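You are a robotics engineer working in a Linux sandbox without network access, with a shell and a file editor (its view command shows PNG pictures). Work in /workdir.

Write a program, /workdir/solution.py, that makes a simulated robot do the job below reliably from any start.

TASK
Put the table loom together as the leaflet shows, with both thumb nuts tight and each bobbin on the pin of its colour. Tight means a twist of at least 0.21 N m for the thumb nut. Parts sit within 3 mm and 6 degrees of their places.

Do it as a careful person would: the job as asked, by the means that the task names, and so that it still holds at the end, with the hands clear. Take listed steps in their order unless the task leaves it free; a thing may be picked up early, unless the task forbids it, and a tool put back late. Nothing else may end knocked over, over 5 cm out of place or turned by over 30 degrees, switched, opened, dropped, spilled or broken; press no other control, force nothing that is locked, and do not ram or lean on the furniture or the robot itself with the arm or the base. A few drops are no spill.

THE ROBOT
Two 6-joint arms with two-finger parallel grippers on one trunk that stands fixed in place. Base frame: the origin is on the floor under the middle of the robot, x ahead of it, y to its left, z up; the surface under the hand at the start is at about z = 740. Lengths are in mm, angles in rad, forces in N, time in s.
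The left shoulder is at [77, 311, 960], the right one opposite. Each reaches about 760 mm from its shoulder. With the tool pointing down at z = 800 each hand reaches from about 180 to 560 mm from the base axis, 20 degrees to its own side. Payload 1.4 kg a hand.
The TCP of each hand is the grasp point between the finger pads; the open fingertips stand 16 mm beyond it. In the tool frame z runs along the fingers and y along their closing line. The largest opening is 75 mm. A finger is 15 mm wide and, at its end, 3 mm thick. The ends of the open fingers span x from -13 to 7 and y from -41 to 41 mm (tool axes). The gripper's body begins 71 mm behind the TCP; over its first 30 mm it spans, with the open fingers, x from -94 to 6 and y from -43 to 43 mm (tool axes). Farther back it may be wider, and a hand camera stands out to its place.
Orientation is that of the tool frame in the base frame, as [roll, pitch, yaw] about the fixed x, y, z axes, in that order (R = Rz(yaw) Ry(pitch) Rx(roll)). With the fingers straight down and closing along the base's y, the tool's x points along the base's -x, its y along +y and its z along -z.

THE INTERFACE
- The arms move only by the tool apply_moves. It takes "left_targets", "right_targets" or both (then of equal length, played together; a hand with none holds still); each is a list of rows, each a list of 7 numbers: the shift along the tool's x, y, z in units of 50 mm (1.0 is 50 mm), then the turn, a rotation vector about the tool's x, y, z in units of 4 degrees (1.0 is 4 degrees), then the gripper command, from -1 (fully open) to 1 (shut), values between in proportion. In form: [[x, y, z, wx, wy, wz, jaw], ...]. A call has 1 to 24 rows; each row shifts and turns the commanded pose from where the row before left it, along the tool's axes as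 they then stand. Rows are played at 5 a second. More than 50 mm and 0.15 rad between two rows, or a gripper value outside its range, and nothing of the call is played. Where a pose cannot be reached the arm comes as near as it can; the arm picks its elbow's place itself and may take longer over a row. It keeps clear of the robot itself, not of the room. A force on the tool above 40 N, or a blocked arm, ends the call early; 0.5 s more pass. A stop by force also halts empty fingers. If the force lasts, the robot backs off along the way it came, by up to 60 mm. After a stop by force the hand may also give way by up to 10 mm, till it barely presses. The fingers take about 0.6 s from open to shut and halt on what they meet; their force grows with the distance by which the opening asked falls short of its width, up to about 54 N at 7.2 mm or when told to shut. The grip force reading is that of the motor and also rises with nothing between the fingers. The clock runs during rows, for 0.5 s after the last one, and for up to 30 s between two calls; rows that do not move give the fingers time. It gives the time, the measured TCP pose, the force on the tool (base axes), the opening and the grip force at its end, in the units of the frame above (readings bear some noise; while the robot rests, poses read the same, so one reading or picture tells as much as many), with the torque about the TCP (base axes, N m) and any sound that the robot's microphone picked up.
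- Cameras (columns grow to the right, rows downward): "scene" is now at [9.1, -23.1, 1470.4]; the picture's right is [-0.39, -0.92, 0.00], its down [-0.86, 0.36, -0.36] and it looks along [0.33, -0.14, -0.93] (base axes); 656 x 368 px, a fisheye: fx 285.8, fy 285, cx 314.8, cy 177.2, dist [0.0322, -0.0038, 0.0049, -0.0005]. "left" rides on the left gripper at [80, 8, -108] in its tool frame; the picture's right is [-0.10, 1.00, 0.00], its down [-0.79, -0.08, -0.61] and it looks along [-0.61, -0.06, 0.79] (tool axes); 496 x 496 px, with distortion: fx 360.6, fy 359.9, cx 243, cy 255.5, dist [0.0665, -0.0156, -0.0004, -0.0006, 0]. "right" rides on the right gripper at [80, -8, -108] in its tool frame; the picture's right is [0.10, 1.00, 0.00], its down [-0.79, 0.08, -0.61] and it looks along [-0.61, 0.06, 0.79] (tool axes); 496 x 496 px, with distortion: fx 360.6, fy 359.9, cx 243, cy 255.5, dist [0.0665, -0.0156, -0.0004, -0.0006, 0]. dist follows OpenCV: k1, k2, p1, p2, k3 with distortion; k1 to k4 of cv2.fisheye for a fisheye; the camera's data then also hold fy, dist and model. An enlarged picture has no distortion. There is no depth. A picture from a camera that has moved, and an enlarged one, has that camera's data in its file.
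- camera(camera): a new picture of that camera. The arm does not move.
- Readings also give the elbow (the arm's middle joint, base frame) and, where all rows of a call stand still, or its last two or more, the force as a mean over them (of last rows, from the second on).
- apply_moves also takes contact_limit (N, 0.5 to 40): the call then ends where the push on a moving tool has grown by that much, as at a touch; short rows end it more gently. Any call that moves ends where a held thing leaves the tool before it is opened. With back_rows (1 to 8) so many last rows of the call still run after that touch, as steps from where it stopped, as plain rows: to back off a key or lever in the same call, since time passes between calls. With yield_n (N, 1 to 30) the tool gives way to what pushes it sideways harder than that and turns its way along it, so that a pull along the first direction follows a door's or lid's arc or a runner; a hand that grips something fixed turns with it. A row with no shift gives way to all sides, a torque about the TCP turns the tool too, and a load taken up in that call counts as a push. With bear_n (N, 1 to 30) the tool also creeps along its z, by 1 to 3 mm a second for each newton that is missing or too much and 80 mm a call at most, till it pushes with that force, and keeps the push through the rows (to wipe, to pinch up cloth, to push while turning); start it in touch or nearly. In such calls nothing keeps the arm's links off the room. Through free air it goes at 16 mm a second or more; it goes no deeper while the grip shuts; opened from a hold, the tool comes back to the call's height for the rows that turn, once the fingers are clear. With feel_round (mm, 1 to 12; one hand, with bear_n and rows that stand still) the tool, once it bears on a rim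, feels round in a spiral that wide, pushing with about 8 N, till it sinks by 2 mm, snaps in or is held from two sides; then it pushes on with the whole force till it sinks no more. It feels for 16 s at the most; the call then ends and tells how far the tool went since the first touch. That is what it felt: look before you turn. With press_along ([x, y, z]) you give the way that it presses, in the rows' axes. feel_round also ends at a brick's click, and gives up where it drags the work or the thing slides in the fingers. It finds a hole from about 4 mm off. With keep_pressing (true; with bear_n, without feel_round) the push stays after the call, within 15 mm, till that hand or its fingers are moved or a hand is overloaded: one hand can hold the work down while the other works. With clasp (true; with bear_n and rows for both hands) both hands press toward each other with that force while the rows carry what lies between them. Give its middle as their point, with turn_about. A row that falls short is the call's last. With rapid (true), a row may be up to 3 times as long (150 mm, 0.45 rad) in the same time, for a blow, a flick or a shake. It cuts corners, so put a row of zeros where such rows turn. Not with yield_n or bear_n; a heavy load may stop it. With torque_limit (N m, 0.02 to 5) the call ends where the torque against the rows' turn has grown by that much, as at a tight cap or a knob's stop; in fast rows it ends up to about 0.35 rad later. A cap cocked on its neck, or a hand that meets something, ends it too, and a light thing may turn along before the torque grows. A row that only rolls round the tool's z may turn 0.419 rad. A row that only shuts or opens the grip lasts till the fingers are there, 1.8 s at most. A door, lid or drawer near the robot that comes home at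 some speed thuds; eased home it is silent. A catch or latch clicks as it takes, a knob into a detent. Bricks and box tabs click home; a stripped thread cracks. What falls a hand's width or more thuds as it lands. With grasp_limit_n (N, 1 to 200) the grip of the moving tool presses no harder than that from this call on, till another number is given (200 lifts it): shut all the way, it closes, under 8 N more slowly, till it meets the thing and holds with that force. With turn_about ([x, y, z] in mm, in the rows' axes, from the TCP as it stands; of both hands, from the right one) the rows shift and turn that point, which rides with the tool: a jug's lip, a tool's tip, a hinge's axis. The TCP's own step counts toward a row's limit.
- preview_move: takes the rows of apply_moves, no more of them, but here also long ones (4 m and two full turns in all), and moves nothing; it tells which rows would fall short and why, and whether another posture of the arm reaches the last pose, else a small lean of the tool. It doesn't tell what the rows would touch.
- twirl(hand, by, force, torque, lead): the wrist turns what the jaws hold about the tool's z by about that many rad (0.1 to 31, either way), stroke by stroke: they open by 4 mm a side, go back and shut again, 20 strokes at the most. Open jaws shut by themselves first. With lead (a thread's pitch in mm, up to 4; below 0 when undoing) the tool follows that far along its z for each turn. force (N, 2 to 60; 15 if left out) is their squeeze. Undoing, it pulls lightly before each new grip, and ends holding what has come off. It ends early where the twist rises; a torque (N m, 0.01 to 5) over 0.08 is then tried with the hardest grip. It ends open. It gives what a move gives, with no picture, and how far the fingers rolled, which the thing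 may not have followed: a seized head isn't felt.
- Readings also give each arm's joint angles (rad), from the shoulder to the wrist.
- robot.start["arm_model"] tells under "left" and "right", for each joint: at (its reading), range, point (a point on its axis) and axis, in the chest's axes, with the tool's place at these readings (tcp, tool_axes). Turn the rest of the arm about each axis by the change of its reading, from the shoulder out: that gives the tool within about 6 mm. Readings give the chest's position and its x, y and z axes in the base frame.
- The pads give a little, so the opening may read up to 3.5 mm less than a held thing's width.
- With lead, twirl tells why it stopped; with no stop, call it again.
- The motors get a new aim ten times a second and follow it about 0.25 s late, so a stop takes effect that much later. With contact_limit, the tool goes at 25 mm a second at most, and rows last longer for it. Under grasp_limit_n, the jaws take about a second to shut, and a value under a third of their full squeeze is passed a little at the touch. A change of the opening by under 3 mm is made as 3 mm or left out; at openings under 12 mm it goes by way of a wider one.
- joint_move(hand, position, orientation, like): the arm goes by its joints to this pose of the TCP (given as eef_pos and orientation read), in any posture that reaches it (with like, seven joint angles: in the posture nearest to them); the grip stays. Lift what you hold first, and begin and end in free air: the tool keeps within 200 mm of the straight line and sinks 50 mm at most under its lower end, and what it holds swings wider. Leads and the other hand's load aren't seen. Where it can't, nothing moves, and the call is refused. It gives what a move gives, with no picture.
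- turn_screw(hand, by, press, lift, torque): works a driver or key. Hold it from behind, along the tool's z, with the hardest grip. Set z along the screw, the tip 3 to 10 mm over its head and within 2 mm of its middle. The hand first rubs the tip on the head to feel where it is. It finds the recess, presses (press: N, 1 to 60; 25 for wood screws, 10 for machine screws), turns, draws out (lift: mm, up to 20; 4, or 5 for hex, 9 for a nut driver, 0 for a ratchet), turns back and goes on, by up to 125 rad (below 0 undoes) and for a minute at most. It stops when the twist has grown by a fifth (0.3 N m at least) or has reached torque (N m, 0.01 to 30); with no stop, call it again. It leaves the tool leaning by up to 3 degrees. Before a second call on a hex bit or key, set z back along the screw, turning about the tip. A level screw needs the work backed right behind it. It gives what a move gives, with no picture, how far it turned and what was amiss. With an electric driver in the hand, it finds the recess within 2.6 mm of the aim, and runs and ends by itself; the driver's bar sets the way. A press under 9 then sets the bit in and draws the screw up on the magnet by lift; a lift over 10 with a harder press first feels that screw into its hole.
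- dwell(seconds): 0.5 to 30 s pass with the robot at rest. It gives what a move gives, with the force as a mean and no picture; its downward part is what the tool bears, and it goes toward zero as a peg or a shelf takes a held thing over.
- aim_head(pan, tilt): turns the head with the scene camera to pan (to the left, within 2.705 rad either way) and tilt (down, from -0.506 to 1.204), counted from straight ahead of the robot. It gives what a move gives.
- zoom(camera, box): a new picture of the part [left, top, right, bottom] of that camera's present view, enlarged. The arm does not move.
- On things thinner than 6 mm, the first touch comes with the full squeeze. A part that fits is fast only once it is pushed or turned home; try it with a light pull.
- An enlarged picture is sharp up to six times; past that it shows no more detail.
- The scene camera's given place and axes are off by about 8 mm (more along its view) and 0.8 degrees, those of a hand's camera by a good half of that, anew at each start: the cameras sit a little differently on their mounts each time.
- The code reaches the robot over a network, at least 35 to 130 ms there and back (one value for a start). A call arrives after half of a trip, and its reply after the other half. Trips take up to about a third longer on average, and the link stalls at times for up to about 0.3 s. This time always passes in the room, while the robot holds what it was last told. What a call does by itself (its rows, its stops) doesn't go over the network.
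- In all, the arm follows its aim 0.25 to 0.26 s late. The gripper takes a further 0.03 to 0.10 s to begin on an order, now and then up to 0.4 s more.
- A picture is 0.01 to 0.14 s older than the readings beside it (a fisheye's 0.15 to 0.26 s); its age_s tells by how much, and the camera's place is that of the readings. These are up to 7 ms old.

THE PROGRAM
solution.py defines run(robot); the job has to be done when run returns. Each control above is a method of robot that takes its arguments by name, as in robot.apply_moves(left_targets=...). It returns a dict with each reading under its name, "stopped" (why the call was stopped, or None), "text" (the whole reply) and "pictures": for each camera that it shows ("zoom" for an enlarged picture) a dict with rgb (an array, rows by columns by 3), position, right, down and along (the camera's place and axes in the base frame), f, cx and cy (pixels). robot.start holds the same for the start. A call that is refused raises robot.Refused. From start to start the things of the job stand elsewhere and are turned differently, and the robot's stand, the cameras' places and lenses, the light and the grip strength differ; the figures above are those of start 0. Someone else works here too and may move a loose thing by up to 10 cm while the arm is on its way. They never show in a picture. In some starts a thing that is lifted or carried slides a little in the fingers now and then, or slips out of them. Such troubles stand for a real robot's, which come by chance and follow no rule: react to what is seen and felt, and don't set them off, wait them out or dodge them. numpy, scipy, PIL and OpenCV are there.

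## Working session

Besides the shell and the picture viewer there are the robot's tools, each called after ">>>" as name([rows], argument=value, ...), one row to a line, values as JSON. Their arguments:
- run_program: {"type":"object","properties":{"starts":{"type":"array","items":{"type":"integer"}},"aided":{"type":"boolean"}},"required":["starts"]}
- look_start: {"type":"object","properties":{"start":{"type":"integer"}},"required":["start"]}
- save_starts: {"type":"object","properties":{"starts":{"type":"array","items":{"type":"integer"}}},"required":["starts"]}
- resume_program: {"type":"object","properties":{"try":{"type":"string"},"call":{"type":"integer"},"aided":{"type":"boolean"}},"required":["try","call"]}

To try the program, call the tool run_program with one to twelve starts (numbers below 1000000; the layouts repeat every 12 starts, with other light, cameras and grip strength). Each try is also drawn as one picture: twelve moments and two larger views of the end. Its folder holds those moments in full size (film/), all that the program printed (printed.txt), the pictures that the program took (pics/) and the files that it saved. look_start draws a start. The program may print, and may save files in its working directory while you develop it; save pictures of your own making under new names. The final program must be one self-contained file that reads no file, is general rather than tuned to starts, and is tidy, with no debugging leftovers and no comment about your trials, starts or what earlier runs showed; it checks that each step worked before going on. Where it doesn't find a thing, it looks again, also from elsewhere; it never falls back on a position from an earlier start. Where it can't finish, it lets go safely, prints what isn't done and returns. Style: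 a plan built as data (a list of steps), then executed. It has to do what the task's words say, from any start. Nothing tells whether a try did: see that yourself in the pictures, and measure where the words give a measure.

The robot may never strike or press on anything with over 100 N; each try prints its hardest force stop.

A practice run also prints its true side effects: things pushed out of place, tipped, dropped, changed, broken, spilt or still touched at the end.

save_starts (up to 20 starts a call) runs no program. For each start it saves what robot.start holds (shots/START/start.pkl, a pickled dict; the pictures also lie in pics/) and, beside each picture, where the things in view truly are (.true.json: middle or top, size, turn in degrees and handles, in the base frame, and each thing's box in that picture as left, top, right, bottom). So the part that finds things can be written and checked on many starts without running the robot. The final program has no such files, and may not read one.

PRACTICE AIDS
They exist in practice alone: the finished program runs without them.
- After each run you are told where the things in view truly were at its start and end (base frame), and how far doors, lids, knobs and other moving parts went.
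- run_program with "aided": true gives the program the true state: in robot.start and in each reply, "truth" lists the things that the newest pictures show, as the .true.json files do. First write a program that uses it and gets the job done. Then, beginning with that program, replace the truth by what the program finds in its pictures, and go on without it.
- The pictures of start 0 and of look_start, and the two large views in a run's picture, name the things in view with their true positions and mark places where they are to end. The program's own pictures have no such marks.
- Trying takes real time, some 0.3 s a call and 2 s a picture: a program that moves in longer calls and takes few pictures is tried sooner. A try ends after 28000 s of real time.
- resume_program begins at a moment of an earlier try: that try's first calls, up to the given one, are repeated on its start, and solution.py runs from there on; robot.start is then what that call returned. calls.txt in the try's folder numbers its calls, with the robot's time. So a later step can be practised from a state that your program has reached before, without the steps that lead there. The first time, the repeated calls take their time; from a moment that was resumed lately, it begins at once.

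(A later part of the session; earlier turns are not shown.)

```bash
cd /workdir && cat src/65_survey.py src/70_builder.py
```

```text
# ---------------------------------------------------------------------------
# Surveying the table, with both hands standing aside
# ---------------------------------------------------------------------------

class Surveyor:
    FOUND, ASTRAY, STEADY = spread((4, 4, 1), (0.3, 0.3, 3)), spread(7, 9), spread(1, 0.1)
    BOARD = spread((0.3, 0.3, 0.01), (0.01, 0.01, 0.1))

    def __init__(self, bench):
        self.bench = bench

    def count(self, name):
        return sum(thing.name == name for thing in self.bench.things)

    def missing(self):
        return [name for name, count in STOCK.items() if self.count(name) < count]

    def overlaps(self, part):
        points = apply(part.world, part.shape.corners * 0.6 + part.shape.middle * 0.4)
        points = np.linspace(points, part.middle, 4).reshape(-1, 3)
        return clearance(np.pad(points, ((0, 0), (0, 1))), self.bench.obstacles(part)) < -1.5

    def guesses(self, view, name, rolls):
        """Things of a name that a picture seems to show, with their support, the best first."""
        found = []
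        for roll in rolls:
            for place in scan(view, name, roll, self.bench.things, 8):
                thing = Thing(name, place, self.FOUND)
                fit = Fit([view.cut(thing, 40)], [thing], [thing], self.bench.blockers()).run(count=2)
                share, count = fit.support(thing)
                found.append((share * count / (count + 3), thing))
        return sorted(found, key=lambda pair: -pair[0])

    def find_board(self, view):
        bench = self.bench
        tried, head = [], bench.head.local
        for place in scan(view, 'board', 0, [], 3):
            board = Thing('board', place, spread((30, 30, 0.1), (0.02, 0.02, 3)))
            fit = Fit([view.cut(board, 40)], [board], [board, bench.head], bench.blockers()).run(lead=2)
            tried.append((fit.support(board)[0], board.local, bench.head.local))
            bench.head.local = head
        support, place, head = max(tried, key=lambda each: each[0])
        log(f'  board {support:.2f} at', place[:3, 3])  #DEV
        if support < (0.4 if bench.board else 0.7):
            raise Setback('the board is not seen')
        bench.head.local = head
        bench.board = bench.board or Thing('board', place, self.BOARD)
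        bench.board.put(place, None)
        bench.things.append(bench.board)

    def find_trays(self, view):
        trays = [Thing('tray', place, RESTING) for place in find_trays(view)]
        self.bench.things = [thing for thing in self.bench.things if thing.name != 'tray'] + trays

    def settle(self, view):
        """Fit the head's camera and all things to a picture; returns those that it does not show at their places."""
        bench = self.bench
        fit = Fit([view], bench.things, [bench.head] + bench.things, bench.blockers())
        fit.refine()
        show(fit, 'survey ' + ' '.join(f'{t.name[:3]} {fit.support(t)[0]:.2f}' for t in bench.things if t.name != 'tray') + f' head {dg(fit.strain()[:6])}')  #DEV
        bench.head.cov = self.STEADY
        return [thing for thing in bench.things
                if fit.support(thing)[1] > 8 and fit.support(thing)[0] < (0.45 if thing.step else 0.58)]

    def take_stock(self, view):
        """Find everything for the first time, standing as it was laid out."""
        bench = self.bench
        self.find_board(view)
        self.find_trays(view)
        bench.fences = [Thing('leaflet', bench.board.local)]
        for y in PIN_YS:
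            disc = Thing('disc', flat(PIN_X, y, BOARD_TOP), parent=bench.board)
            bench.pins[f'{colour_of(view, disc, bench.blockers())} pin'] = disc
        for name, count in STOCK.items():
            for support, part in self.guesses(view, name, [0]):
                if support > 0.66 and self.count(name) < count and not self.overlaps(part):
                    bench.things.append(part)
                    part.colour = colour_of(view, part, bench.blockers())
        self.settle(view)
        for thing in bench.things:
            thing.anchor, thing.cov = thing.local, self.BOARD if thing is bench.board else RESTING

    def check_stock(self, view):
        """Give up the things that are no longer where they were."""
        bench = self.bench
        for thing in bench.things:
            thing.local = thing.anchor
        gone = self.settle(view)
        if bench.board in gone:
            bench.things.remove(bench.board)
            try:
                self.find_board(view)
            except Setback:
                bench.things.append(bench.board)
                raise
            gone = self.settle(view)
        self.find_trays(view)
        for part in gone:
            if part.name in STOCK:
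                log('  gone:', part.name, part.colour, part.at)  #DEV
                bench.lose(part)

    def examine(self, view, part):
        """Measure a part's whole pose with all three cameras; returns its support."""
        bench = self.bench
        pictures = [view.cut(part, 50)] + [bench.shoot(arm, part.middle, part.shape.radius + 45) for arm in bench.arms]
        part.cov = self.ASTRAY
        fit = Fit(pictures, [part], [part], bench.blockers()).run(count=5)
        share, count = fit.support(part)
        show(fit, f'examine {part.name} {share:.2f}/{count:.0f} at {part.middle} lean {lean_of(part.world) / DEG:.0f} moved {dg(fit.strain())} overlap {self.overlaps(part)} {truth_of(bench, part)}')  #DEV
        colours = (colour_of(picture, part, bench.blockers() + [part]) for picture in pictures)
        part.colour = next(filter(None, colours), part.colour)
        return 0.0 if self.overlaps(part) else share * count / (count + 6)

    def admit(self, part):
        """Take a part that is found again into the stock. If it has not moved, it keeps its role."""
        bench = self.bench
        part.cov = spread(1, 1)
        lost = [old for old in bench.lost if old.name == part.name]
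        old = min(lost, key=lambda each: np.linalg.norm(each.middle - part.middle), default=None)
        if old:
            bench.lost.remove(old)
        if old and old.step and np.linalg.norm(old.middle - part.middle) < 5:
            part = old
        part.attach(part.parent)
        bench.things.append(part)

    def seek(self, views, name):
        """Find one more part of a name: near where one was, or else lying anywhere. False if there is none."""
        for old in self.bench.lost:
            part = Thing(name, old.world)
            if old.name == name and self.examine(views[0], part) > 0.55:
                self.admit(part)
                return True
        for view in views:
            guesses = [pair for pair in self.guesses(view, name, LIES[name]) if not self.overlaps(pair[1])]
            log('  guesses', [(round(s, 2), p.middle.round().tolist(), round(lean_of(p.world) / DEG)) for s, p in guesses[:4]])  #DEV
            tried = [(self.examine(views[0], part), part) for support, part in guesses[:4]
                     if support > max(0.35, guesses[0][0] - 0.2)]
            support, part = max(tried, key=lambda pair: pair[0], default=(0, None))
            if support > 0.5:
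                self.admit(part)
                return True
        return False

    def survey(self):
        """Bring all poses up to date; returns the names of the parts that are not found."""
        bench = self.bench
        views = [bench.panorama()]
        (self.check_stock if bench.board else self.take_stock)(views[0])
        for arm in bench.arms:
            if not bench.look(arm):
                arm.calibration.forget()
                if not bench.look(arm):
                    raise Setback(f"the {arm.name} hand's camera does not find the table")
        if self.missing():
            views += [bench.shoot(arm) for arm in bench.arms]
        for name in self.missing():
            while name in self.missing() and self.seek(views, name):
                pass
        return self.missing()


# ---------------------------------------------------------------------------
# Picking and placing
# ---------------------------------------------------------------------------

class Seat:
    """Where a part is to sit: on what (None: the table), how deep it goes in, and the half sizes of a tight mouth."""

    def __init__(self, base, local, depth=0.0, mouth=None):
        self.base, self.local, self.depth, self.mouth = base, local, depth, mouth

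    @property
    def world(self):
        return self.local if self.base is None else self.base.world @ self.local

    def alike(self, turn):
        return Seat(self.base, self.local @ turn, self.depth, self.mouth)

    def holds(self, part):
        offs = (gap(self.world @ turn, part.world) for turn in part.kind.alike)
        return any(np.linalg.norm(off[:3]) < 2.8 and np.linalg.norm(off[3:]) < 7 * DEG for off in offs)


class Leg:
    """One carrying of a part: the arm, the grip's number, the part's alike turn for it, and the seat."""

    def __init__(self, price, arm, grip, turn, seat):
        self.price, self.arm, self.grip, self.turn, self.seat = price, arm, grip, turn, seat


class Builder:
    PICK_SLACK, PLACE_SLACK = 6.0, 2.5
    REGRIP_PRICE = 1.5
    SPOTS = ((380, 0), (330, 100), (330, -100), (290, 0), (300, 200), (300, -200))    # free table, to put things down
    POSTS = ((335, 455, 1060), (235, 480, 1090))                                      # where the cameras stand aside
    # Into a tight mouth: shift along, across and up; share of the tilt along and across; yaw; force along, across, down.
    DIP = [(-2, -2, 5, 1, 1, 0, 0, 0, 0), (-2, -2, 1.5, 1, 1, 0, 0, 0, 0), (-2, -2, -1.5, 1, 1, 0, 0, 0, 0.3),
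           (-2, -2, -2, 1, 1, 0, 0, 0, 1.2), (0.5, -2, -2, 1, 1, 0, 1.2, 0, 1.2), (2.5, -2, -2, 1, 1, 0, 2.5, 0, 1.2),
           (2.5, -2, -2, 0.6, 1, 0, 2.5, 0, 1.2), (2, -2, -2, 0, 1, 0, 2.5, 0, 1.2), (2, 0.5, -2, 0, 1, 0, 2, 1.2, 1.2),
           (2, 2.5, -2, 0, 1, 0.7, 2, 2.5, 1.2), (2, 2.5, -3, 0, 0.8, -0.7, 2, 2.5, 1.5),
           (1.5, 2, -4, 0, 0.45, 0.5, 1.5, 2, 2), (1, 1, -6, 0, 0.1, -0.5, 1, 1.2, 2), (0, 0, -10, 0, 0, 0, 0, 0, 2.5),
           (0, 0, -14, 0, 0, 0, 0, 0, 3), (0, 0, -14, 0, 0, 0, 0, 0, 3)]

    def __init__(self, bench):
        self.bench = bench
        self.excused, self.stand = set(), 0

    # -- choosing --

    def table(self, arm, part, where, slack, rise):
        """The prices of an arm's grips on a part at a pose, by alike turn and grip."""
        kind = part.kind
        aside = Node('hand', self.post(self.bench.other(arm)), arm.hand.shape)
        tools = where @ kind.alike[:, None] @ kind.grips[None]
        return arm.prices(tools.reshape(-1, 4, 4), np.tile(kind.widths, len(kind.alike)), slack,
                          self.bench.obstacles(part) + [aside], rise).reshape(len(kind.alike), -1)

    def rate(self, arm, part, where, slack, rise):
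        """For each grip of a part at a pose: the price of its easiest alike turn, and that turn."""
        prices = self.table(arm, part, where, slack, rise)
        return prices.min(0), part.kind.alike[prices.argmin(0)]

    def rates(self, part, where, slack, rise):
        return [self.rate(arm, part, where, slack, rise) for arm in self.bench.arms]

    def best_leg(self, part, picks, puts, seat):
        legs = []
        for arm, (pick, turns), (put, ends) in zip(self.bench.arms, picks, puts):
            prices = pick + put + part.kind.prices
            i = prices.argmin()
            legs.append(Leg(prices[i], arm, i, turns[i], seat.alike(ends[i])))
        return min(legs, key=lambda leg: leg.price)

    def free_spot(self, part):
        """A place on the table with room for a part."""
        corners = [apply(thing.world, np.linspace(thing.shape.corners, thing.shape.middle, 5).reshape(-1, 3))
                   for thing in self.bench.things if thing is not part and thing.name in STOCK]
        room = [min((np.linalg.norm(each[:, :2] - spot, axis=1).min() for each in corners), default=np.inf)
                for spot in self.SPOTS]
        return np.r_[self.SPOTS[np.minimum(room, part.shape.radius + 25).argmax()], TABLE_Z]

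    def stages(self, part, rolls):
        """Seats on the table at which a part can be gripped anew."""
        spot = self.free_spot(part)
        return [Seat(None, flat(*spot, yaw * DEG) @ resting(part.shape, roll))
                for roll in rolls for yaw in range(0, max(1, LIES[part.name][roll]), 30)]

    def next_leg(self, part, seat):
        """The first leg of the easiest way to a seat: straight there, or by places to grip anew."""
        picks = self.rates(part, part.world, self.PICK_SLACK, 35)
        puts = self.rates(part, seat.world, self.PLACE_SLACK, seat.depth + 22)
        best = self.best_leg(part, picks, puts, seat)
        log(f'  direct {best.price:.1f}')  #DEV
        regrip = self.REGRIP_PRICE * (4 if part.name == 'roller' else 1)
        for rolls, enough in (([0], 2 * regrip + 2), (LIES[part.name], 30)):
            stages = self.stages(part, rolls) if best.price > enough else []
            rates = [self.rates(part, stage.world, self.PICK_SLACK, 35) for stage in stages]
            onward = [self.best_leg(part, rate, puts, seat).price for rate in rates]
            for stage, rate, price in zip(stages, rates, onward):
                further = min(self.best_leg(part, rate, to, seat).price + regrip + then for to, then in zip(rates, onward))
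                leg = self.best_leg(part, picks, rate, stage)
                leg.price += regrip + min(price, further)
                best = min(best, leg, key=lambda each: each.price)
        if not np.isfinite(best.price):
            raise Setback(f'no grip brings the {part.name} to its place')
        log(f'  leg {best.price:.1f} {best.arm.name} pick', desc(best.arm, part.world @ best.turn @ part.kind.grips[best.grip]), 'put', desc(best.arm, best.seat.world @ part.kind.grips[best.grip]), 'grip', part.kind.grips[best.grip][:3, 3])  #DEV
        return best

    # -- moving --

    def go(self, arm, path, opening=None, **options):
        if not arm.play(path, opening, **options):
            raise Setback(arm.stopped)

    def around(self, arm):
        return self.bench.obstacles(arm.held) + self.bench.other(arm).body

    def way(self, arm, goal, width):
        path = arm.route(goal, self.around(arm), max(arm.width, width))
        if path is None:
            raise Setback('there is no free way')
        return path

    def descend(self, arm, goal, up, top, bottom=0.0):
        self.go(arm, arm.descent(goal, up, top, bottom))
        if not arm.take_up_lag():
            raise Setback('something is in the way')

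    def arrive(self, arm, goal, up, least, opening=None):
        """Go over a pose, as low as is well clear of everything; returns that height."""
        width = opening or arm.width
        height = arm.free_height(goal, up, width, self.around(arm), least)
        self.go(arm, self.way(arm, shifted(goal, up * (height + 18)), width), opening)
        self.descend(arm, goal, up, height + 18, height)
        return height

    def post(self, arm):
        """Where a hand stands aside, with its camera on the loom."""
        target = (self.bench.board.at if self.bench.board else np.array([560, 0, TABLE_Z])) + (15, 0, 60)
        x, y, z = self.POSTS[self.stand % len(self.POSTS)]
        eye = np.array([x, 0.3 * target[1] + arm.side * y, z])
        sight = rot(EZ * arm.side * 14 * DEG) @ unit(target - eye)
        across = unit(np.cross(EZ, sight))
        axes = np.array([np.cross(across, sight), across, sight]).T @ rot(EY * 25 * DEG)
        return pose(eye - axes @ arm.camera.local[:3, 3], axes)

    def park(self, arm):
        """Send a hand to its post; False if it stands there already."""
        if arm.parked and distance(arm.hand.local, self.post(arm)) < 60:
            return False
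        self.go(arm, self.way(arm, self.post(arm), OPEN), OPEN)
        arm.parked = True
        return True

    def set_watch(self, arm):
        """Have the other hand watch an arm's work."""
        if self.park(self.bench.other(arm)):
            self.bench.look(self.bench.other(arm))

    def withdraw(self, arm, part=None):
        """Open the fingers a little, if they are shut, and rise from what is between them."""
        here, opening = arm.hand.local, arm.opening
        if opening == 0:
            opening = min(OPEN, arm.width + 2 * self.slack(arm, here, arm.width, part, 8))
        arm.relax([arm.opening] * 2 + [opening] * 3)
        height = arm.free_height(here, way_out(here), opening, self.around(arm), 24)
        self.go(arm, arm.line(shifted(here, way_out(here) * (height + 6)), step=10))

    def set_down(self, arm):
        """Put the held part on free table, in the way of lying that is nearest to how it is held."""
        part = arm.held
        seats = [stage.alike(turn) for stage in self.stages(part, LIES[part.name]) for turn in part.kind.alike]
        as_held = shifted(arm.hand.local, self.free_spot(part) - part.middle)
        tools = np.array([seat.world @ inv(part.local) for seat in seats] + [as_held])
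        turning = np.arccos(np.clip(tools[:, 2, :3] @ as_held[2, :3], -1, 1))
        prices = arm.prices(tools, np.full(len(tools), arm.width), 3.0, self.around(arm), 30) + 12 * turning
        tool = tools[prices.argmin()] if np.isfinite(prices.min()) else as_held

        def touching():
            balls = arm.balls(tool[None], arm.width)[2][0]
            lowest = min(apply(tool @ part.local, part.shape.corners)[:, 2].min(), (balls[:, 2] - balls[:, 3]).min())
            return raised(tool, TABLE_Z - lowest)

        height = self.arrive(arm, touching(), EZ, 14)
        self.bench.look(arm, part, spread(4, 4))
        arm.play(arm.descent(touching(), EZ, height))
        arm.held = None
        part.attach(None)

    def stand_back(self):
        """Empty both hands safely and send them to their posts."""
        for arm in self.bench.arms:
            part = arm.held
            if part and arm.width < 6:
                arm.held = None
                part.attach(None)
                self.bench.lose(part)
            elif part:
                self.set_down(arm)
            if arm.opening == 0 or arm.clearances(arm.hand.local[None], arm.width, self.bench.obstacles())[0] < 11:
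                self.withdraw(arm, part)
        for arm in self.bench.arms:
            self.park(arm)

    def slack(self, arm, tool, width, part, most):
        """How far the fingers can open on each side of a part."""
        things = self.bench.obstacles(part)
        for slack in np.arange(most, 2.9, -1.0):
            if clearance(arm.balls(tool[None], width, slack)[2][:, :2 * len(FINGER_POINTS)], things).min() > 1.2:
                return slack
        return self.PLACE_SLACK

    def sight(self, arm, part, doubt=None, watched=False):
        """Measure a part's pose, allowing for more if it is not as thought."""
        wider = (spread(4, 4), spread(9, 9)) if part is arm.held or watched else (spread((6, 6, 1), (1, 1, 5)),)
        if not any(self.bench.look(arm, part, each, watched) for each in (doubt, *wider)):
            raise Setback(f'the {part.name} is not seen')

    def check_neighbours(self):
        """Stop for a new survey if the last look missed a loose part."""
        missed = {thing for thing in self.bench.missed - self.excused if not thing.step}
        self.excused |= missed
        if missed:
            raise Setback(f'the {missed.pop().name} nearby is not seen')

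    # -- picking --

    def straddle(self, arm, part, held, width):
        """Bring the open fingers round a part; returns how far they are then off the grip."""
        opening = width + 2 * max(self.PICK_SLACK, self.slack(arm, part.world @ held, width, part, 9))
        up = way_out(part.world @ held)
        height = self.arrive(arm, part.world @ held, up, 20, opening)
        self.sight(arm, part, part.cov if part.step else part.cov + spread((2, 2, 0.2), (0.1, 0.1, 2)))
        self.check_neighbours()
        for _ in range(3):
            self.descend(arm, part.world @ held, up, height)
            self.sight(arm, part)
            off = inv(held) @ inv(part.world) @ arm.hand.local
            log('  at grip, off', dg(gap(part.world @ held, arm.hand.local)))  #DEV
            if np.abs(off[:3, 3]).max() < 2.2:
                break
            height = 16
        return off

    def pick(self, arm, part, grip):
        held, width = part.kind.grips[grip], part.kind.widths[grip]
        off = self.straddle(arm, part, held, width)
        self.go(arm, [arm.aim] * 3, 0.0)
        log('  width', arm.width, 'of', width)  #DEV
        if abs(arm.width - width + 1) > 3.5:
            raise Setback('the grip missed')
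        part.put(inv(held @ pose(off[:3, 3] * (1, 0, 1), rot(rotvec(off[:3, :3]) * EY))), arm.hand)
        arm.held, part.cov = part, HELD
        self.go(arm, arm.line(raised(arm.aimed, 24), step=8))
        self.sight(arm, part)

    # -- placing --

    def dipping(self, arm, seat):
        """Poses, forces and their points by which a part enters a tight mouth.

        It comes down tilted, so that one corner dips in, and is drawn against the mouth's end and then its side.
        """
        half, axes = np.array(seat.mouth, float), self.bench.board.world[:3, :3]
        way = np.sign((arm.link.points[0] - seat.world[:3, 3]) @ axes)[:2]
        order, steps = np.argsort(-half), []
        for row in self.DIP:
            shift, share, drag = (np.array(pair)[order] * way for pair in (row[0:2], row[3:5], row[6:8]))
            tilt, low = share * np.clip(0.9 / half, 3 * DEG, 9 * DEG), axes @ np.r_[share * half, 0]
            leaning = turned(seat.world, seat.world[:3, 3] + low, axes @ (-tilt[1], tilt[0], row[5] * DEG))
            part = shifted(leaning, axes @ np.r_[shift, seat.depth + row[2]])
            steps.append((part, axes @ np.r_[drag, -row[8]], part[:3, 3] + low))
        return steps

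    def lowering(self, seat):
        """Poses, forces and their points by which a part goes into a seat that leads it."""
        heights = np.r_[np.linspace(seat.depth + 5, 0, 2 + int(seat.depth // 4)), 0, 0]
        return [(raised(seat.world, h), -EZ * (h == 0), seat.world[:3, 3]) for h in heights]

    def rocking(self, seat, height):
        """Poses, forces and their points by which a part that is partly in is worked home."""
        steps = []
        for i, a in enumerate(np.arange(12) * np.pi / 3):
            out = np.array([np.cos(a), np.sin(a), 0]) * (i < 10)
            part = raised(nudge(seat.world, np.r_[out, np.cross(out, EZ) * DEG]), height * max(0, 1 - i / 8))
            steps.append((part, 1.2 * out - 3 * EZ, part[:3, 3]))
        return steps

    def press(self, arm, seat, steps):
        """Lead the held part through some steps in touch; returns how high it then is over its seat."""
        tools = [part @ inv(arm.held.local) for part, _, _ in steps]
        pushes = [np.r_[force, np.cross(point - tool[:3, 3], force)] for tool, (_, force, point) in zip(tools, steps)]
        self.go(arm, [arm.calibration.aim(tool) for tool in tools], pushes=pushes, steady=True)
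        log('  pressed, off', dg(gap(seat.world, arm.held.world)), 'F', arm.force)  #DEV
        self.sight(arm, arm.held, HELD + spread(1, 1), watched=True)
        log('  seen, off', dg(gap(seat.world, arm.held.world)), truth_of(self.bench, arm.held))  #DEV
        return gap(seat.world, arm.held.world)[2]

    def place(self, arm, seat):
        part = arm.held

        def steps():
            return self.dipping(arm, seat) if seat.mouth else self.lowering(seat)

        def hover():
            return steps()[0][0] @ inv(part.local)

        height = self.arrive(arm, hover(), EZ, 14)
        self.sight(arm, part, spread(2, 3), watched=True)
        for attempt in range(8):
            self.descend(arm, hover(), EZ, height)
            self.sight(arm, part, watched=True)
            off = gap(steps()[0][0], part.world)
            log('  over seat, off', dg(off), truth_of(self.bench, part))  #DEV
            height = 18
            if np.abs(off[:2]).max() > 1.2 + 0.2 * attempt or np.abs(off[3:]).max() > DEG:
                continue
            left = self.press(arm, seat, steps()[1:])
            if left > 2 and (left < seat.depth - 3 or not seat.mouth):
                left = self.press(arm, seat, self.rocking(seat, left))
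            if left < 2.5:
                return self.release(arm, seat)
            self.go(arm, arm.line(raised(hover(), height), step=8))
        raise Setback(f'the {part.name} does not go in')

    def release(self, arm, seat):
        """Let a part go where it sits, and rise from it."""
        part = arm.held
        part.put(seat.local, seat.base)
        arm.held, part.cov = None, RESTING
        self.withdraw(arm, part)
        self.sight(arm, part, spread(2, 2), watched=True)
        log('  released, off', dg(gap(seat.world, part.world)), truth_of(self.bench, part))  #DEV

    def carry(self, part, seat):
        """Bring a part to a seat."""
        for _ in range(4):
            leg = self.next_leg(part, seat)
            self.set_watch(leg.arm)
            part.put(part.local @ leg.turn, part.parent)
            self.pick(leg.arm, part, leg.grip)
            self.place(leg.arm, leg.seat)
            if leg.seat.base:
                return
```

```bash
cd /workdir && cat src/75_nuts.py src/90_plan.py; cat dev/hooks.py dev/offline.py dev/lib.py build.py
```

```text
# ---------------------------------------------------------------------------
# Tightening a thumb nut, stroke by stroke
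# ---------------------------------------------------------------------------

class Tightener:
    SEATED = SIDE_TOP + RAIL_HEIGHT
    ON_STUD = spread((0.15, 0.15, 0.5), (0.2, 0.2, 0.01))
    LIGHT_GRIP = 10                     # it slips before it can do harm
    FREE, TIGHT = 0.14, 0.38            # twists as read, with room for the joints' friction
    BEAR = np.array([0, 0, -2.5, 0, 0, 0])

    def __init__(self, builder, nut):
        self.builder, self.bench, self.nut = builder, builder.bench, nut
        self.arm, self.grip, self.first, self.last = self.widest_stroke()
        self.width = nut.kind.widths[0]

    def at(self, bearing, height=None):
        """The nut's pose on its stud, turned to a bearing."""
        return self.nut.parent.world @ flat(0, 0, self.nut.local[2, 3] if height is None else height, bearing)

    def widest_stroke(self):
        """The arm, its grip and the first and last bearing that get the most out of a stroke."""
        kind, options = self.nut.kind, []
        count = len(kind.alike)
        for arm in self.bench.arms:
            prices = np.max([self.builder.table(arm, self.nut, self.at(0, height), 3.0, 24)
                             for height in (self.SEATED, self.nut.local[2, 3])], 0)
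            gains = 1 - (prices + kind.prices) / 12
            for grip in np.flatnonzero(np.isfinite(prices).any(0)):
                for first in np.flatnonzero(np.isfinite(prices[:, grip])):
                    steps = first - np.arange(count // 4)
                    total = np.cumsum(gains[steps, grip])
                    options.append((total.max(), arm, grip, steps[:total.argmax() + 1] * 2 * np.pi / count))
        best = max(options, key=lambda option: option[0], default=(0,))
        if best[0] < 2:
            raise Setback('no hand can turn the nut')
        log('  stroke', round(best[0], 1), best[1].name, len(best[3]), desc(best[1], self.at(best[3][0]) @ kind.grips[best[2]]), '->', desc(best[1], self.at(best[3][-1]) @ kind.grips[best[2]]), (kind.grips[best[2]] @ np.r_[PAD_MIDDLE, 1])[:3])  #DEV
        return best[1], kind.grips[best[2]], best[3][0], best[3][-1]

    def path(self, first, last, step=0.135):
        bearings = np.linspace(first, last, 1 + int(np.ceil(abs(last - first) / step)))
        return [self.arm.calibration.aim(self.at(bearing) @ self.grip) for bearing in bearings[1:]]

    def twist(self):
        """The torque that the hand bears about the stud, in N m."""
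        arm = self.arm
        return arm.torque[2] + np.cross(arm.hand.at - self.nut.at, arm.force)[2] / 1000

    def stroke(self, bearing):
        """Grip lightly, turn from a bearing to the last one, let go and swing back."""
        arm = self.arm
        turn, back = [arm.aim] + self.path(bearing, self.last), self.path(self.last, self.first)
        openings = [0.0] * len(turn) + [self.width + 2 * self.builder.PICK_SLACK] * (1 + len(back))
        pushes = np.outer([0] + [1] * len(turn) + [0] * len(back), self.BEAR)
        self.builder.go(arm, turn + turn[-1:] + back, openings, pushes=pushes, squeeze=self.LIGHT_GRIP)
        if not arm.take_up_lag():
            raise Setback('something is in the way')

    def firm_up(self):
        """Turn by small steps with the full grip while the twist rises. True once it is high enough."""
        arm, bearing = self.arm, self.first
        self.builder.go(arm, [arm.aim], 0.0)
        if abs(arm.width - self.width + 1) > 3.5:
            raise Setback('the grip missed')
        for count, bearing in enumerate(np.arange(self.first, self.last, -2.5 * DEG)[1:]):
            self.builder.go(arm, [arm.calibration.aim(self.at(bearing) @ self.grip)], pushes=self.BEAR)
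            log(f'    twist {self.twist():.2f} w {arm.width}')  #DEV
            if self.twist() > self.TIGHT:
                return True
            if count >= 2 and self.twist() < self.FREE:
                break
        self.stroke(bearing)
        return False

    def tighten(self):
        arm, nut, builder = self.arm, self.nut, self.builder
        builder.set_watch(arm)
        nut.put(flat(0, 0, nut.local[2, 3], self.first), nut.parent)
        nut.cov = self.ON_STUD
        builder.straddle(arm, nut, self.grip, self.width)
        heights = []
        while len(heights) < 10 or heights[-1] < heights[-10] - 0.5:
            heights.append(nut.local[2, 3])
            log(f'  nut at {heights[-1] - self.SEATED:.2f}', truth_of(self.bench, nut))  #DEV
            if heights[-1] < self.SEATED + 0.5 and self.firm_up():
                nut.tight = True
                return builder.withdraw(arm, nut)
            for _ in range(2 if heights[-1] < self.SEATED + 1 else 4):
                self.stroke(self.first)
            builder.sight(arm, nut)
        raise Setback('the nut does not go down')


# ---------------------------------------------------------------------------
# The plan, in the leaflet's order
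# ---------------------------------------------------------------------------

SUNK = BOARD_TOP - TENON
ROLLER_Z = SUNK + SIDE_TOP - NOTCH_DEPTH + AXLE
ACROSS = 90 * DEG
ON_TOP = dict(at=flat(0, 0, SIDE_TOP), depth=STUD_TOP - SIDE_TOP)
ON_STUD = dict(at=flat(0, 0, STUD_TOP - 4), depth=4)
ON_PIN = dict(at=flat(0, 0, 0), depth=PIN_TOP - BOARD_TOP)

PLAN = [
    dict(fit='right side', part='side', on='board', at=flat(FRAME_X, -SIDE_Y, SUNK), depth=TENON, mouth=(65, 8)),
    dict(fit='left side', part='side', on='board', at=flat(FRAME_X, SIDE_Y, SUNK), depth=TENON, mouth=(65, 8)),
    dict(fit='heddle', part='heddle', on='board', at=flat(FRAME_X, 0, SUNK, ACROSS), depth=TENON, mouth=(5, 60)),
    dict(fit='warp roller', part='roller', colour='white', on='board',
         at=flat(FRAME_X + NOTCH_X, 0, ROLLER_Z, ACROSS), depth=NOTCH_DEPTH),
    dict(fit='kilim roller', part='roller', colour='red', on='board',
         at=flat(FRAME_X - NOTCH_X, 0, ROLLER_Z, ACROSS), depth=NOTCH_DEPTH),
    dict(fit='right rail', part='rail', on='right side', **ON_TOP),
    dict(fit='left rail', part='rail', on='left side', **ON_TOP),
    dict(fit='right nut', part='nut', on='right side', **ON_STUD),
    dict(tighten='right nut'),
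    dict(fit='left nut', part='nut', on='left side', **ON_STUD),
    dict(tighten='left nut'),
    dict(fit='yellow bobbin', part='bobbin', colour='yellow', on='yellow pin', **ON_PIN),
    dict(fit='blue bobbin', part='bobbin', colour='blue', on='blue pin', **ON_PIN),
    dict(fit='red bobbin', part='bobbin', colour='red', on='red pin', **ON_PIN),
    dict(fit='comb', part='comb', on='board', at=flat(PIN_X, COMB_Y, SUNK, ACROSS), depth=TENON, mouth=(6, 22)),
]


def title(step):
    return f"fit the {step['fit']}" if 'fit' in step else f"tighten the {step['tighten']}"


class Job:
    TRIES = 9

    def __init__(self, robot):
        self.bench = Bench(robot)
        self.builder, self.surveyor = Builder(self.bench), Surveyor(self.bench)

    def named(self, name):
        """The board, a pin, or the part that a step has fitted; None if there is none."""
        bench = self.bench
        return {'board': bench.board, **bench.pins, **{thing.step: thing for thing in bench.things}}.get(name)

    def seat(self, step):
        if not self.named(step['on']):
            raise Setback(f"the {step['on']} is not seen")
        return Seat(self.named(step['on']), step['at'], step['depth'], step.get('mouth'))

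    def parts_for(self, step):
        return [thing for thing in self.bench.things
                if thing.name == step['part'] and thing.colour == step.get('colour') and not thing.step]

    def is_done(self, step):
        """Whether a step is done; a part that is seen to sit in its seat is taken as fitted from then on."""
        if 'tighten' in step:
            return bool(self.named(step['tighten'])) and self.named(step['tighten']).tight
        if self.named(step['on']) and not self.named(step['fit']):
            seat = self.seat(step)
            for part in filter(seat.holds, self.parts_for(step)):
                part.attach(seat.base)
                part.step = step['fit']
        return bool(self.named(step['fit']))

    def undone(self):
        return [step for step in PLAN if not self.is_done(step)]

    def execute(self, step):
        if 'tighten' in step:
            return Tightener(self.builder, self.named(step['tighten'])).tighten()
        seat, parts = self.seat(step), self.parts_for(step)
        if not parts:
            raise Setback(f"the {step['fit']} is not found")
        self.builder.carry(min(parts, key=lambda part: np.linalg.norm(part.at - seat.world[:3, 3])), seat)
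        if not self.is_done(step):
            raise Setback(f"the {step['fit']} does not sit in its place")
        self.builder.excused.clear()

    def look_round(self):
        """Survey the table with the hands out of the way, and again from elsewhere if a part is not found."""
        for _ in Builder.POSTS:
            self.builder.stand_back()
            self.builder.stand += 1
            if not self.surveyor.survey():
                break
        self.builder.stand = 0

    def work(self):
        bench, failures = self.bench, 0
        bench.raise_head()
        for arm in bench.arms:
            bench.find_mount(arm)
        while failures < self.TRIES:
            try:
                self.look_round()
                steps = self.undone()
                save_state(self)  #DEV
                if not steps:
                    return
                log('STEP', title(steps[0]))  #DEV
                self.execute(steps[0])
                failures = 0
            except (Setback, bench.robot.Refused) as setback:
                print(f'Setback: {setback}')
                log('SETBACK', setback)  #DEV
                failures += 1

    def finish(self):
        for _ in range(3):
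            try:
                self.builder.stand_back()
                break
            except (Setback, self.bench.robot.Refused) as setback:
                print(f'Setback while letting go: {setback}')
        steps = self.undone()
        print('Not done: ' + ', '.join(map(title, steps)) if steps else 'The loom is put together.')


def run(robot):
    job = Job(robot)
    job.work()
    job.finish()


# ======================= DEV =======================
import os, pickle, time
np.set_printoptions(precision=1, suppress=True, linewidth=220)
_T = {'f': None, 'n': 0, 'calls': 0, 't0': time.time(), 'rt': 0.0, 'clock': 0}
def dg(g): return np.r_[g[:3], np.asarray(g[3:6]) / DEG]
def log(*a):
    if _T['f'] is None: _T['f'] = open('trace.txt', 'w', buffering=1)
    print(f"[{_T['calls']:3d} {time.time() - _T['t0']:4.0f}s]", *a, file=_T['f'])
def show(fit, text):
    _T['n'] += 1
    log(f"  p{_T['n']:03d}", text)
    os.makedirs('ov', exist_ok=True)
    for k, pic in enumerate(fit.pictures):
        s = 1.5 if pic.size[0] < 1000 else 1
        im = cv2.resize(pic.rgb[..., ::-1], None, fx=s, fy=s, interpolation=cv2.INTER_CUBIC)
        for p in fit.probes:
            if p.picture is pic:
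                for (u, v), m in zip((p.pixels() + .5) * s - .5, p.miss):
                    cv2.circle(im, (int(round(u * 8)), int(round(v * 8))), 8, (0, 255, 0) if abs(m) < 1 else (255, 0, 255), -1, cv2.LINE_AA, 3)
        cv2.imwrite(f"ov/p{_T['n']:03d}{'' if k == 0 else k}.jpg", im, [1, 88])
class Rec:
    def __init__(s, robot): s.r = robot; s.start = robot.start; s.Refused = robot.Refused; s.log = [('start', {}, robot.start)]; s.last = robot.start; s.keep = False
    def __getattr__(s, n):
        def f(**k):
            t = time.time(); r = getattr(s.r, n)(**k); _T['calls'] += 1; _T['rt'] += time.time() - t; s.last = r
            if s.keep: s.log.append((n, k, r))
            for line in r.get('text', '').split('\n'):
                if 'sound' in line.lower() or 'heard' in line.lower(): log('  HEARD', line[:200])
            return r
        return f
def save_state(job, name='state'):
    b = job.bench; nodes = b.things + b.lost + b.fences + list(b.pins.values()); i = 0
    while i < len(nodes):
        if isinstance(nodes[i].parent, Thing) and nodes[i].parent not in nodes: nodes.append(nodes[i].parent)
        i += 1
    idx = lambda n: None if n is None else nodes.index(n) if n in nodes else n.name
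    d = dict(v=2, calls=_T['calls'], fisheye=b.fisheye, head=b.head.local, headcov=b.head.cov, start=b.robot.start0 if 'start0' in b.robot.__dict__ else b.robot.start,
             nodes=[dict({k: v for k, v in t.__dict__.items() if k != 'shape'}, parent=idx(t.parent)) for t in nodes],
             things=list(map(idx, b.things)), lost=list(map(idx, b.lost)), fences=list(map(idx, b.fences)), pins={k: idx(v) for k, v in b.pins.items()}, board=idx(b.board),
             arms=[dict(state=a.calibration.state, cov=a.calibration.cov, cam=a.camera.local, held=idx(a.held), sense=a.calibration.sense, hand=a.hand.local, fingers=[f.local for f in a.fingers], limbs=[f.local for f in a.limbs],
                        rest={k: v for k, v in a.__dict__.items() if isinstance(v, (np.ndarray, float, int))}) for a in b.arms])
    pickle.dump(d, open(f"{name}_{_T['calls']}.pkl", 'wb')); log('saved', name, _T['calls'])
def load_state(robot, path):
    d = pickle.load(open(path, 'rb')); robot.start = robot.start0 = d['start']; job = Job(robot); b = job.bench; _T['calls'] = d['calls']
    b.fisheye = d['fisheye']; b.head = Node('head', d['head'], cov=d.get('headcov', spread(8, .8))); nodes = []
    node = lambda i: None if i is None else nodes[i] if isinstance(i, int) else [a.hand for a in b.arms if a.name == i][0]
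    if 'v' in d:
        for t in d['nodes']: n = Thing(t['name'], t['local']); n.__dict__.update(t); nodes.append(n)
        for n in nodes: n.parent = node(n.parent)
        b.things, b.lost, b.fences = (list(map(node, d[k])) for k in ('things', 'lost', 'fences')); b.pins = {k: node(v) for k, v in d['pins'].items()}; b.board = node(d['board'])
    for a, s in zip(b.arms, d['arms']):
        a.calibration.state, a.camera.local, a.held, a.hand.local = s['state'], s['cam'], node(s['held']), s['hand']; a.__dict__.update(s['rest']); a.calibration.sense = s['sense']
        if 'v' in d: a.calibration.cov = s['cov']
        for f, m in zip(a.fingers + a.limbs, s['fingers'] + s['limbs']): f.local = m
    return job
def desc(arm, T):
    q, sp, room, _ = arm.calibration.inverse(T[None]); z = T[:3, 2]
    return f'{T[:3,3].round()} lean {np.degrees(np.arccos(-z[2])):.0f} az {np.degrees(np.arctan2(z[1],z[0])):.0f} tiltY {np.degrees(np.arcsin(T[2,1])):.0f} spare {sp[0]:.0f} room {room[0]:.2f}'
_run = globals().get('run')
def run(robot):
    import traceback
    _T.update(f=None, n=0, calls=0, t0=time.time(), rt=0.0)
    R = Rec(robot)
    try: (globals().get('experiment') or _run)(R)
    except Exception: log(traceback.format_exc()); print('CRASH', traceback.format_exc().split(chr(10))[-2][:150])
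    finally:
        log('end; robot time', round(_T['rt']), 'cpu', round(time.process_time()), 'clock', R.last.get('clock'))
        if R.keep: pickle.dump(R.log, open('log.pkl', 'wb'))
def truth_of(b, part):
    """truth minus estimate, of the part's middle"""
    ts = [t for t in b.robot.last.get('truth') or [] if part.name in t['name']]
    if not ts: return ''
    t = min(ts, key=lambda t: np.linalg.norm(np.array(t['centre']) - part.middle))
    return f"truth-est {np.array(t['centre']) - part.middle} tilt {t.get('tilt')}"
exec(open('/workdir/dev/lib.py').read())
_h=open('/workdir/dev/hooks.py').read(); exec(_h[_h.index('def desc('):_h.index('_run =')])
import json
exec(_h[_h.index('def save_state('):_h.index('def desc(')]); _T={'calls':0}
def truth_of(*a): return ''
class _R: pass
def state(path): return load_state(_R(), path)
def picdata(path):
    d=json.load(open(path.replace('.png','.json'))); d['rgb']=cv2.imread(path)[...,::-1].copy(); return d
def pics_of(run): return sorted(p for p in glob.glob(f'/workdir/runs/{run}/pics/*zoom.png'))
def pano(path, head):
    d=pickle.load(open(path[:-3]+'pkl','rb')); d['rgb']=cv2.imread(path)[...,::-1].copy(); return Picture(d, head)
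def fresh(k):
    """job after the first survey of start k (12..23), from saved pictures"""
    import os
    if os.path.exists(f'/tmp/fresh{k}_16.pkl'): return state(f'/tmp/fresh{k}_16.pkl')
    job=state(f'/workdir/runs/023_start{k}/state_16.pkl'); b=job.bench; pics=pics_of(f'023_start{k}')[-2:]
    b.panorama=lambda: pano(f'/workdir/runs/023_start{k}/pano_14.png', b.head)
    b.shoot=lambda arm,*a: Picture(picdata(pics[b.arms.index(arm)]), arm.camera)
    print('missing', job.surveyor.survey()); save_state(job, f'/tmp/fresh{k}'); return job
def pic_by_call(run):
    calls=[int(l.split()[0]) for l in open(f'/workdir/runs/{run}/calls.txt') if l.split()[-1]=='zoom']
    pics=sorted(glob.glob(f'/workdir/runs/{run}/pics/*zoom.png'),key=lambda p:int(p.split('/')[-1].split('_')[0]))
    assert len(calls)==len(pics),(len(calls),len(pics))
    return dict(zip(calls,pics))
import glob,pickle,sys,time
sys.path.insert(0,'/workdir/dev')
log=print
def show(f,t): print(t)
for _f in sorted(glob.glob('/workdir/src/*.py')):
    exec(compile(open(_f).read(),_f,'exec'))
from mont import mont
np.set_printoptions(precision=2,suppress=True,linewidth=200)
def campose(d): 
    return pose(d['position'],Rotation.from_matrix(np.array([d['right'],d['down'],d['along']]).T).as_matrix())
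def dg(g): return np.r_[g[:3],g[3:]/DEG]
def overlay(fit,pic,scale=2,box=None):
    im=cv2.resize(pic.rgb[...,::-1],None,fx=scale,fy=scale,interpolation=cv2.INTER_CUBIC).copy()
    for p in fit.probes:
        if p.picture is pic:
            miss=p.miss if p.miss is not None else np.zeros(len(p))
            for (u,v),m in zip((p.pixels()+.5)*scale-.5,miss):
                cv2.circle(im,(int(round(u*8)),int(round(v*8))),9,(0,255,0) if abs(m)<1 else (255,0,255),-1,cv2.LINE_AA,3)
    return im
def loadlog(run): return pickle.load(open(glob.glob(f'/workdir/runs/{run:03d}_*/log.pkl')[0],'rb'))
def true_world(truth):
    out=[]
    for t in truth:
        k=[k for k in SHAPES if k in t['name']]
        if not k: continue
        k=k[0]; x,y,z=t['centre']; yaw=t['yaw']*DEG
        if k in('board','side','rail','tray'): yaw+=np.pi/2
        z0=z if k=='roller' else t['foot_top_z'][0]
        out.append(Node(t['name'],flat(x,y,z0,yaw),SHAPES[k],cov=spread((1,1,.05),(.05,.05,1))))
    return out
"""python3 build.py [final | dev [experiment file]]"""
import glob, sys
text = ''.join(open(f).read() for f in sorted(glob.glob('/workdir/src/*.py')))
if sys.argv[1] == 'final':
    text = ''.join(l for l in text.splitlines(True) if not l.rstrip().endswith('#DEV'))
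else:
    text += open('/workdir/dev/hooks.py').read() + ''.join(open(f).read() for f in sys.argv[2:])
compile(text, 'solution.py', 'exec')
open('/workdir/solution.py', 'w').write(text)
```

```bash
cd /workdir && cat /tmp/t3.py; echo ------; cat /tmp/t6.py; echo ------; cat /tmp/a.py /tmp/s.py; echo -----; cat dev/e12.py dev/sum.py; ls runs | tail -30; du -sh runs
```

```text
exec(open('/workdir/dev/offline.py').read())
for k in (28,32,24,33):
    run=f'026_start{k}'
    job=state(sorted(glob.glob(f'/workdir/runs/{run}/state_*.pkl'))[0]); b=job.bench
    data=pickle.load(open(f'/tmp/cal{k}.pkl','rb'))
    for arm in b.arms:
        ds=[d for d in data if d['arm']==arm.name and d['support'][0]>0.7 and d['support'][1]>150]
        C=Calibration(arm.link)
        for it in range(4):
            H=np.linalg.inv(np.diag(C.SPREAD**2)); x0=np.zeros(36); x0[C.SAG]=0.005; g=H@(x0-C.state); res=[]
            for d in ds:
                C.sense=d['sense']; p,S=C.predict(d['q']); S=S.copy(); S[:,C.DRIFT]=0
                r=gap(p,d['true']); W=np.linalg.inv(d['cov']+spread(0.7,0.12)); m=r@W@r; w=1 if it==0 else 1/(1+m/20)
                H=H+w*S.T@W@S; g=g+w*S.T@W@r; res.append(dg(r))
            C.state=C.state+np.linalg.solve(H,g)
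        res=np.array(res)
        print(k,arm.name,len(ds),'rms',np.sqrt((res**2).mean(0)).round(2),'off',(C.state[C.OFFSETS]*1e3).round(),'sag',(C.state[C.SAG]*1e3).round(),'str',C.state[C.STRETCH].round(1),'base',dg(C.state[C.BASE]).round(1),'tool',dg(C.state[C.TOOL]).round(1),'slack',(C.state[C.SLACK]*1e3).round(1))
        for d,r in zip(ds,res):
            if np.abs(r[:3]).max()>2.2: print('    ',d['tag'],d['q'].round(2),r.round(1),dg(gap(d['reading'],d['command'])).round(1))
        if k==28 and arm.name=='right':
            for q in ([ 0.05,0.87,0.99,0.83,0.89,-1.1 ],[-0.07,1.16,0.65,1.21,0.4,-1.59],[-0.07,1.23,0.6,1.19,0.4,-1.59],[-0.07,1.25,0.53,1.22,0.4,-1.59]):
                print('  pred true-read',dg(gap(arm.link.forward(np.array(q))[0],C.predict(np.array(q))[0])))
            print(arm.link.limits.T, arm.link.zero)
------
exec(open('/workdir/dev/offline.py').read())
for k in (26,34,33):
    run=f'027_start{k}'
    job=state(sorted(glob.glob(f'/workdir/runs/{run}/state_*.pkl'))[0]); b=job.bench
    data=pickle.load(open(f'/workdir/runs/{run}/head.pkl','rb'))
    parts=[t for t in b.things if t.name!='tray']
    print(k,'board',b.board.at,heading(b.board.world)/DEG)
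    mount=inv(data[0]['nominal'])@b.head.local; noms=[]; cams=[]; covs=[]
    for d in data:
        d['rgb']=cv2.imdecode(d['rgb'],1); cam=Node('h',d['nominal']@mount,cov=spread(10,1))
        P=Picture(d,cam); fit=Fit([P.cut(b.board,60)],parts,[cam],b.blockers()).run()
        if sys.argv[1]=='all':
            best=cam.local; cam.local=d['nominal']@mount; fit=Fit([P],parts,[cam],b.blockers()); cam.local=best; fit.refine()
        del P; d['rgb']=None
        print('  ',dg(gap(np.eye(4),inv(d['nominal'])@cam.local)),np.round(fit.support(*parts),2),dg(np.sqrt(np.diag(fit.posterior))))
        noms.append(d['nominal']); cams.append(cam.local); covs.append(fit.posterior)
    from scipy.optimize import least_squares
    for use in ([0,1,2,3,4,5],[0,1,2],[0,2,4],[0,3,1],[0,1]):
        def res(x):
            W=flat(x[6],x[7],0,x[8]); M=nudge(np.eye(4),x[:6])
            return np.concatenate([np.linalg.solve(np.linalg.cholesky(covs[i]+spread(.1,.01)),gap(cams[i],inv(W)@noms[i]@M)) for i in use]+[x[:3]/8,x[3:6]/(0.8*DEG)])
        s=least_squares(res,np.zeros(9)); W=flat(s.x[6],s.x[7],0,s.x[8])
        print('   use',use,'board',(W@b.board.world)[:3,3],round(heading(W@b.board.world)/DEG,2),'mount',dg(s.x[:6]),'chi',round(2*s.cost,1))
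------
exec(open('/workdir/dev/offline.py').read())
np.set_printoptions(precision=1,linewidth=250)
for k in map(int,sys.argv[1:]):
  job=fresh(k); b=job.bench; B=job.builder
  for st in (0,1):
    B.stand=st
    for a in b.arms: print('post',st,a.name,desc(a,B.post(a)), a.route(B.post(a),B.around(a),75) is not None)
  B.stand=0
  for step in PLAN:
    t=time.time(); print(k,title(step))
    if 'tighten' in step:
        nut=job.named(step['tighten']); Tightener(B,nut); nut.put(raised(nut.local,-6),nut.parent); nut.tight=True; continue
    seat=job.seat(step); part=min(job.parts_for(step), key=lambda t: np.linalg.norm(t.at - seat.world[:3, 3]))
    for _ in range(3):
        try: leg=B.next_leg(part,seat)
        except Setback as e: print(e); break
        part.put(leg.seat.local,leg.seat.base)
        if leg.seat.base: break
    assert job.is_done(step); print('   t %.1f'%(time.time()-t))
exec(open('/workdir/dev/offline.py').read())
np.set_printoptions(precision=1,linewidth=250)
for k in map(int,sys.argv[1:]):
    t=time.time(); job=fresh(k); print(k, round(time.time()-t), [(t.name,t.colour) for t in job.bench.things if t.colour], list(job.bench.pins))
-----
def experiment(R):
    job = Job(R); b = job.bench; B = job.builder
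    b.raise_head()
    for arm in b.arms: b.find_mount(arm)
    job.look_round(); save_state(job)
    pickle.dump(R.last.get('truth'), open('truth0.pkl', 'wb'))
    rng = np.random.default_rng(1); data = []
    def sighting(arm, eye, target, roll):
        sight = unit(target - eye); across = unit(np.cross(EZ, sight))
        cam = pose(eye, np.array([across, np.cross(sight, across), sight]).T @ rot(EZ * roll))
        return cam @ inv(arm.camera.local)
    def record(arm, tag):
        pic = b.shoot(arm)
        data.append(dict(arm=arm.name, tag=tag, call=_T['calls'], q=arm.q, reading=arm.reading, command=arm.command, aim=arm.aim, sense=arm.calibration.sense.copy(), width=arm.width, force=arm.force, torque=arm.torque, truth=R.last.get('truth'), pic=dict(rgb=cv2.imencode('.png', pic.rgb)[1], f=pic.f, cx=pic.centre[0], cy=pic.centre[1])))
        log(arm.name, tag, np.round(arm.q, 3).tolist(), 'cmd-read', dg(gap(arm.reading, arm.command)))
        pickle.dump(data, open('calib.pkl', 'wb'))
    for arm in b.arms:
        targets = [b.board.at + (0, 0, 20), b.board.at + (-20, arm.side * 130, 20), b.board.at + (-20, arm.side * 240, 20)]
        tools = np.array([sighting(arm, np.array([rng.uniform(250, 640), b.board.at[1] + arm.side * rng.uniform(-150, 450), rng.uniform(900, 1100)]), targets[rng.integers(3)], rng.uniform(-np.pi, np.pi)) for _ in range(6000)])
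        q, spare, room, _ = arm.calibration.inverse(tools)
        ok = (spare > 5) & (room > 0.12) & (tools[:, 2, 3] > 915) & (tools[:, 2, 2] < 0) & (tools[:, 0, 3] > 250)
        tools, q, spare = tools[ok], q[ok], spare[ok]
        ok = arm.clearances(tools, OPEN, B.around(arm)) > 39
        tools, q, spare = tools[ok], q[ok], spare[ok]
        chosen = [int(np.argmin(spare))]
        while len(chosen) < 20:
            chosen.append(int(np.linalg.norm((q[:, None] - q[chosen]) * (2, 2, 2, 1, 1, 0.4), axis=2).min(1).argmax()))
        first = chosen[0]; here = arm.q
        while chosen:
            i = min(chosen, key=lambda i: np.abs(q[i] - here).max()); chosen.remove(i); here = q[i]
            try:
                back = unit((arm.link.points[0] - tools[i][:3, 3]) * (1, 1, 0))
                B.go(arm, B.way(arm, raised(tools[i], 0), OPEN) , OPEN); R.dwell(seconds=0.5); arm.read(R.last); record(arm, 'pose')
                if i == first:
                    for d in (70, 45, 30, 20, 13, 8, 4, 0, -3, 8, 20, 45):
                        B.go(arm, arm.line(shifted(tools[i], back * d), step=10) * 1); R.dwell(seconds=0.5); arm.read(R.last); record(arm, f'reach{d}')
            except Setback as e: log('setback', e)
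        B.park(arm)
"""python3 dev/sum.py RUN : one line per start of steps and setbacks"""
import glob,re,sys
for d in sorted(glob.glob(f'/workdir/runs/{sys.argv[1]}_start*'),key=lambda d:int(d.split('start')[1])):
    out=[]; step=None; last=''
    for l in open(d+'/trace.txt'):
        m=re.match(r'\[\s*(\d+)\s+(\d+)s\] (STEP|SETBACK|end|  STOPPED|  gone:|  HEARD|Traceback)(.*)',l)
        if not m: continue
        c,t,k,r=m.groups(); r=r.strip()
        if k=='STEP': step=r.replace('fit the ','').replace('tighten the ','T:')
        elif k=='SETBACK': out.append(f'{c}<{step}> {r[:60]}')
        elif k=='end': out.append(f'end {t}s')
        else: out.append(f'{c} {k.strip()} {r[:45]}')
    print(d.split('start')[1]+':',' | '.join(out)[:int(sys.argv[2]) if len(sys.argv)>2 else 900])
023_start14
023_start15
023_start16
023_start17
023_start18
023_start19
023_start20
023_start21
023_start22
023_start23
024_start21
025_start24
025_start25
025_start26
025_start27
025_start28
025_start29
025_start30
025_start31
025_start32
025_start33
025_start34
025_start35
026_start24
026_start28
026_start32
026_start33
027_start26
027_start33
027_start34
3.5G	runs
```

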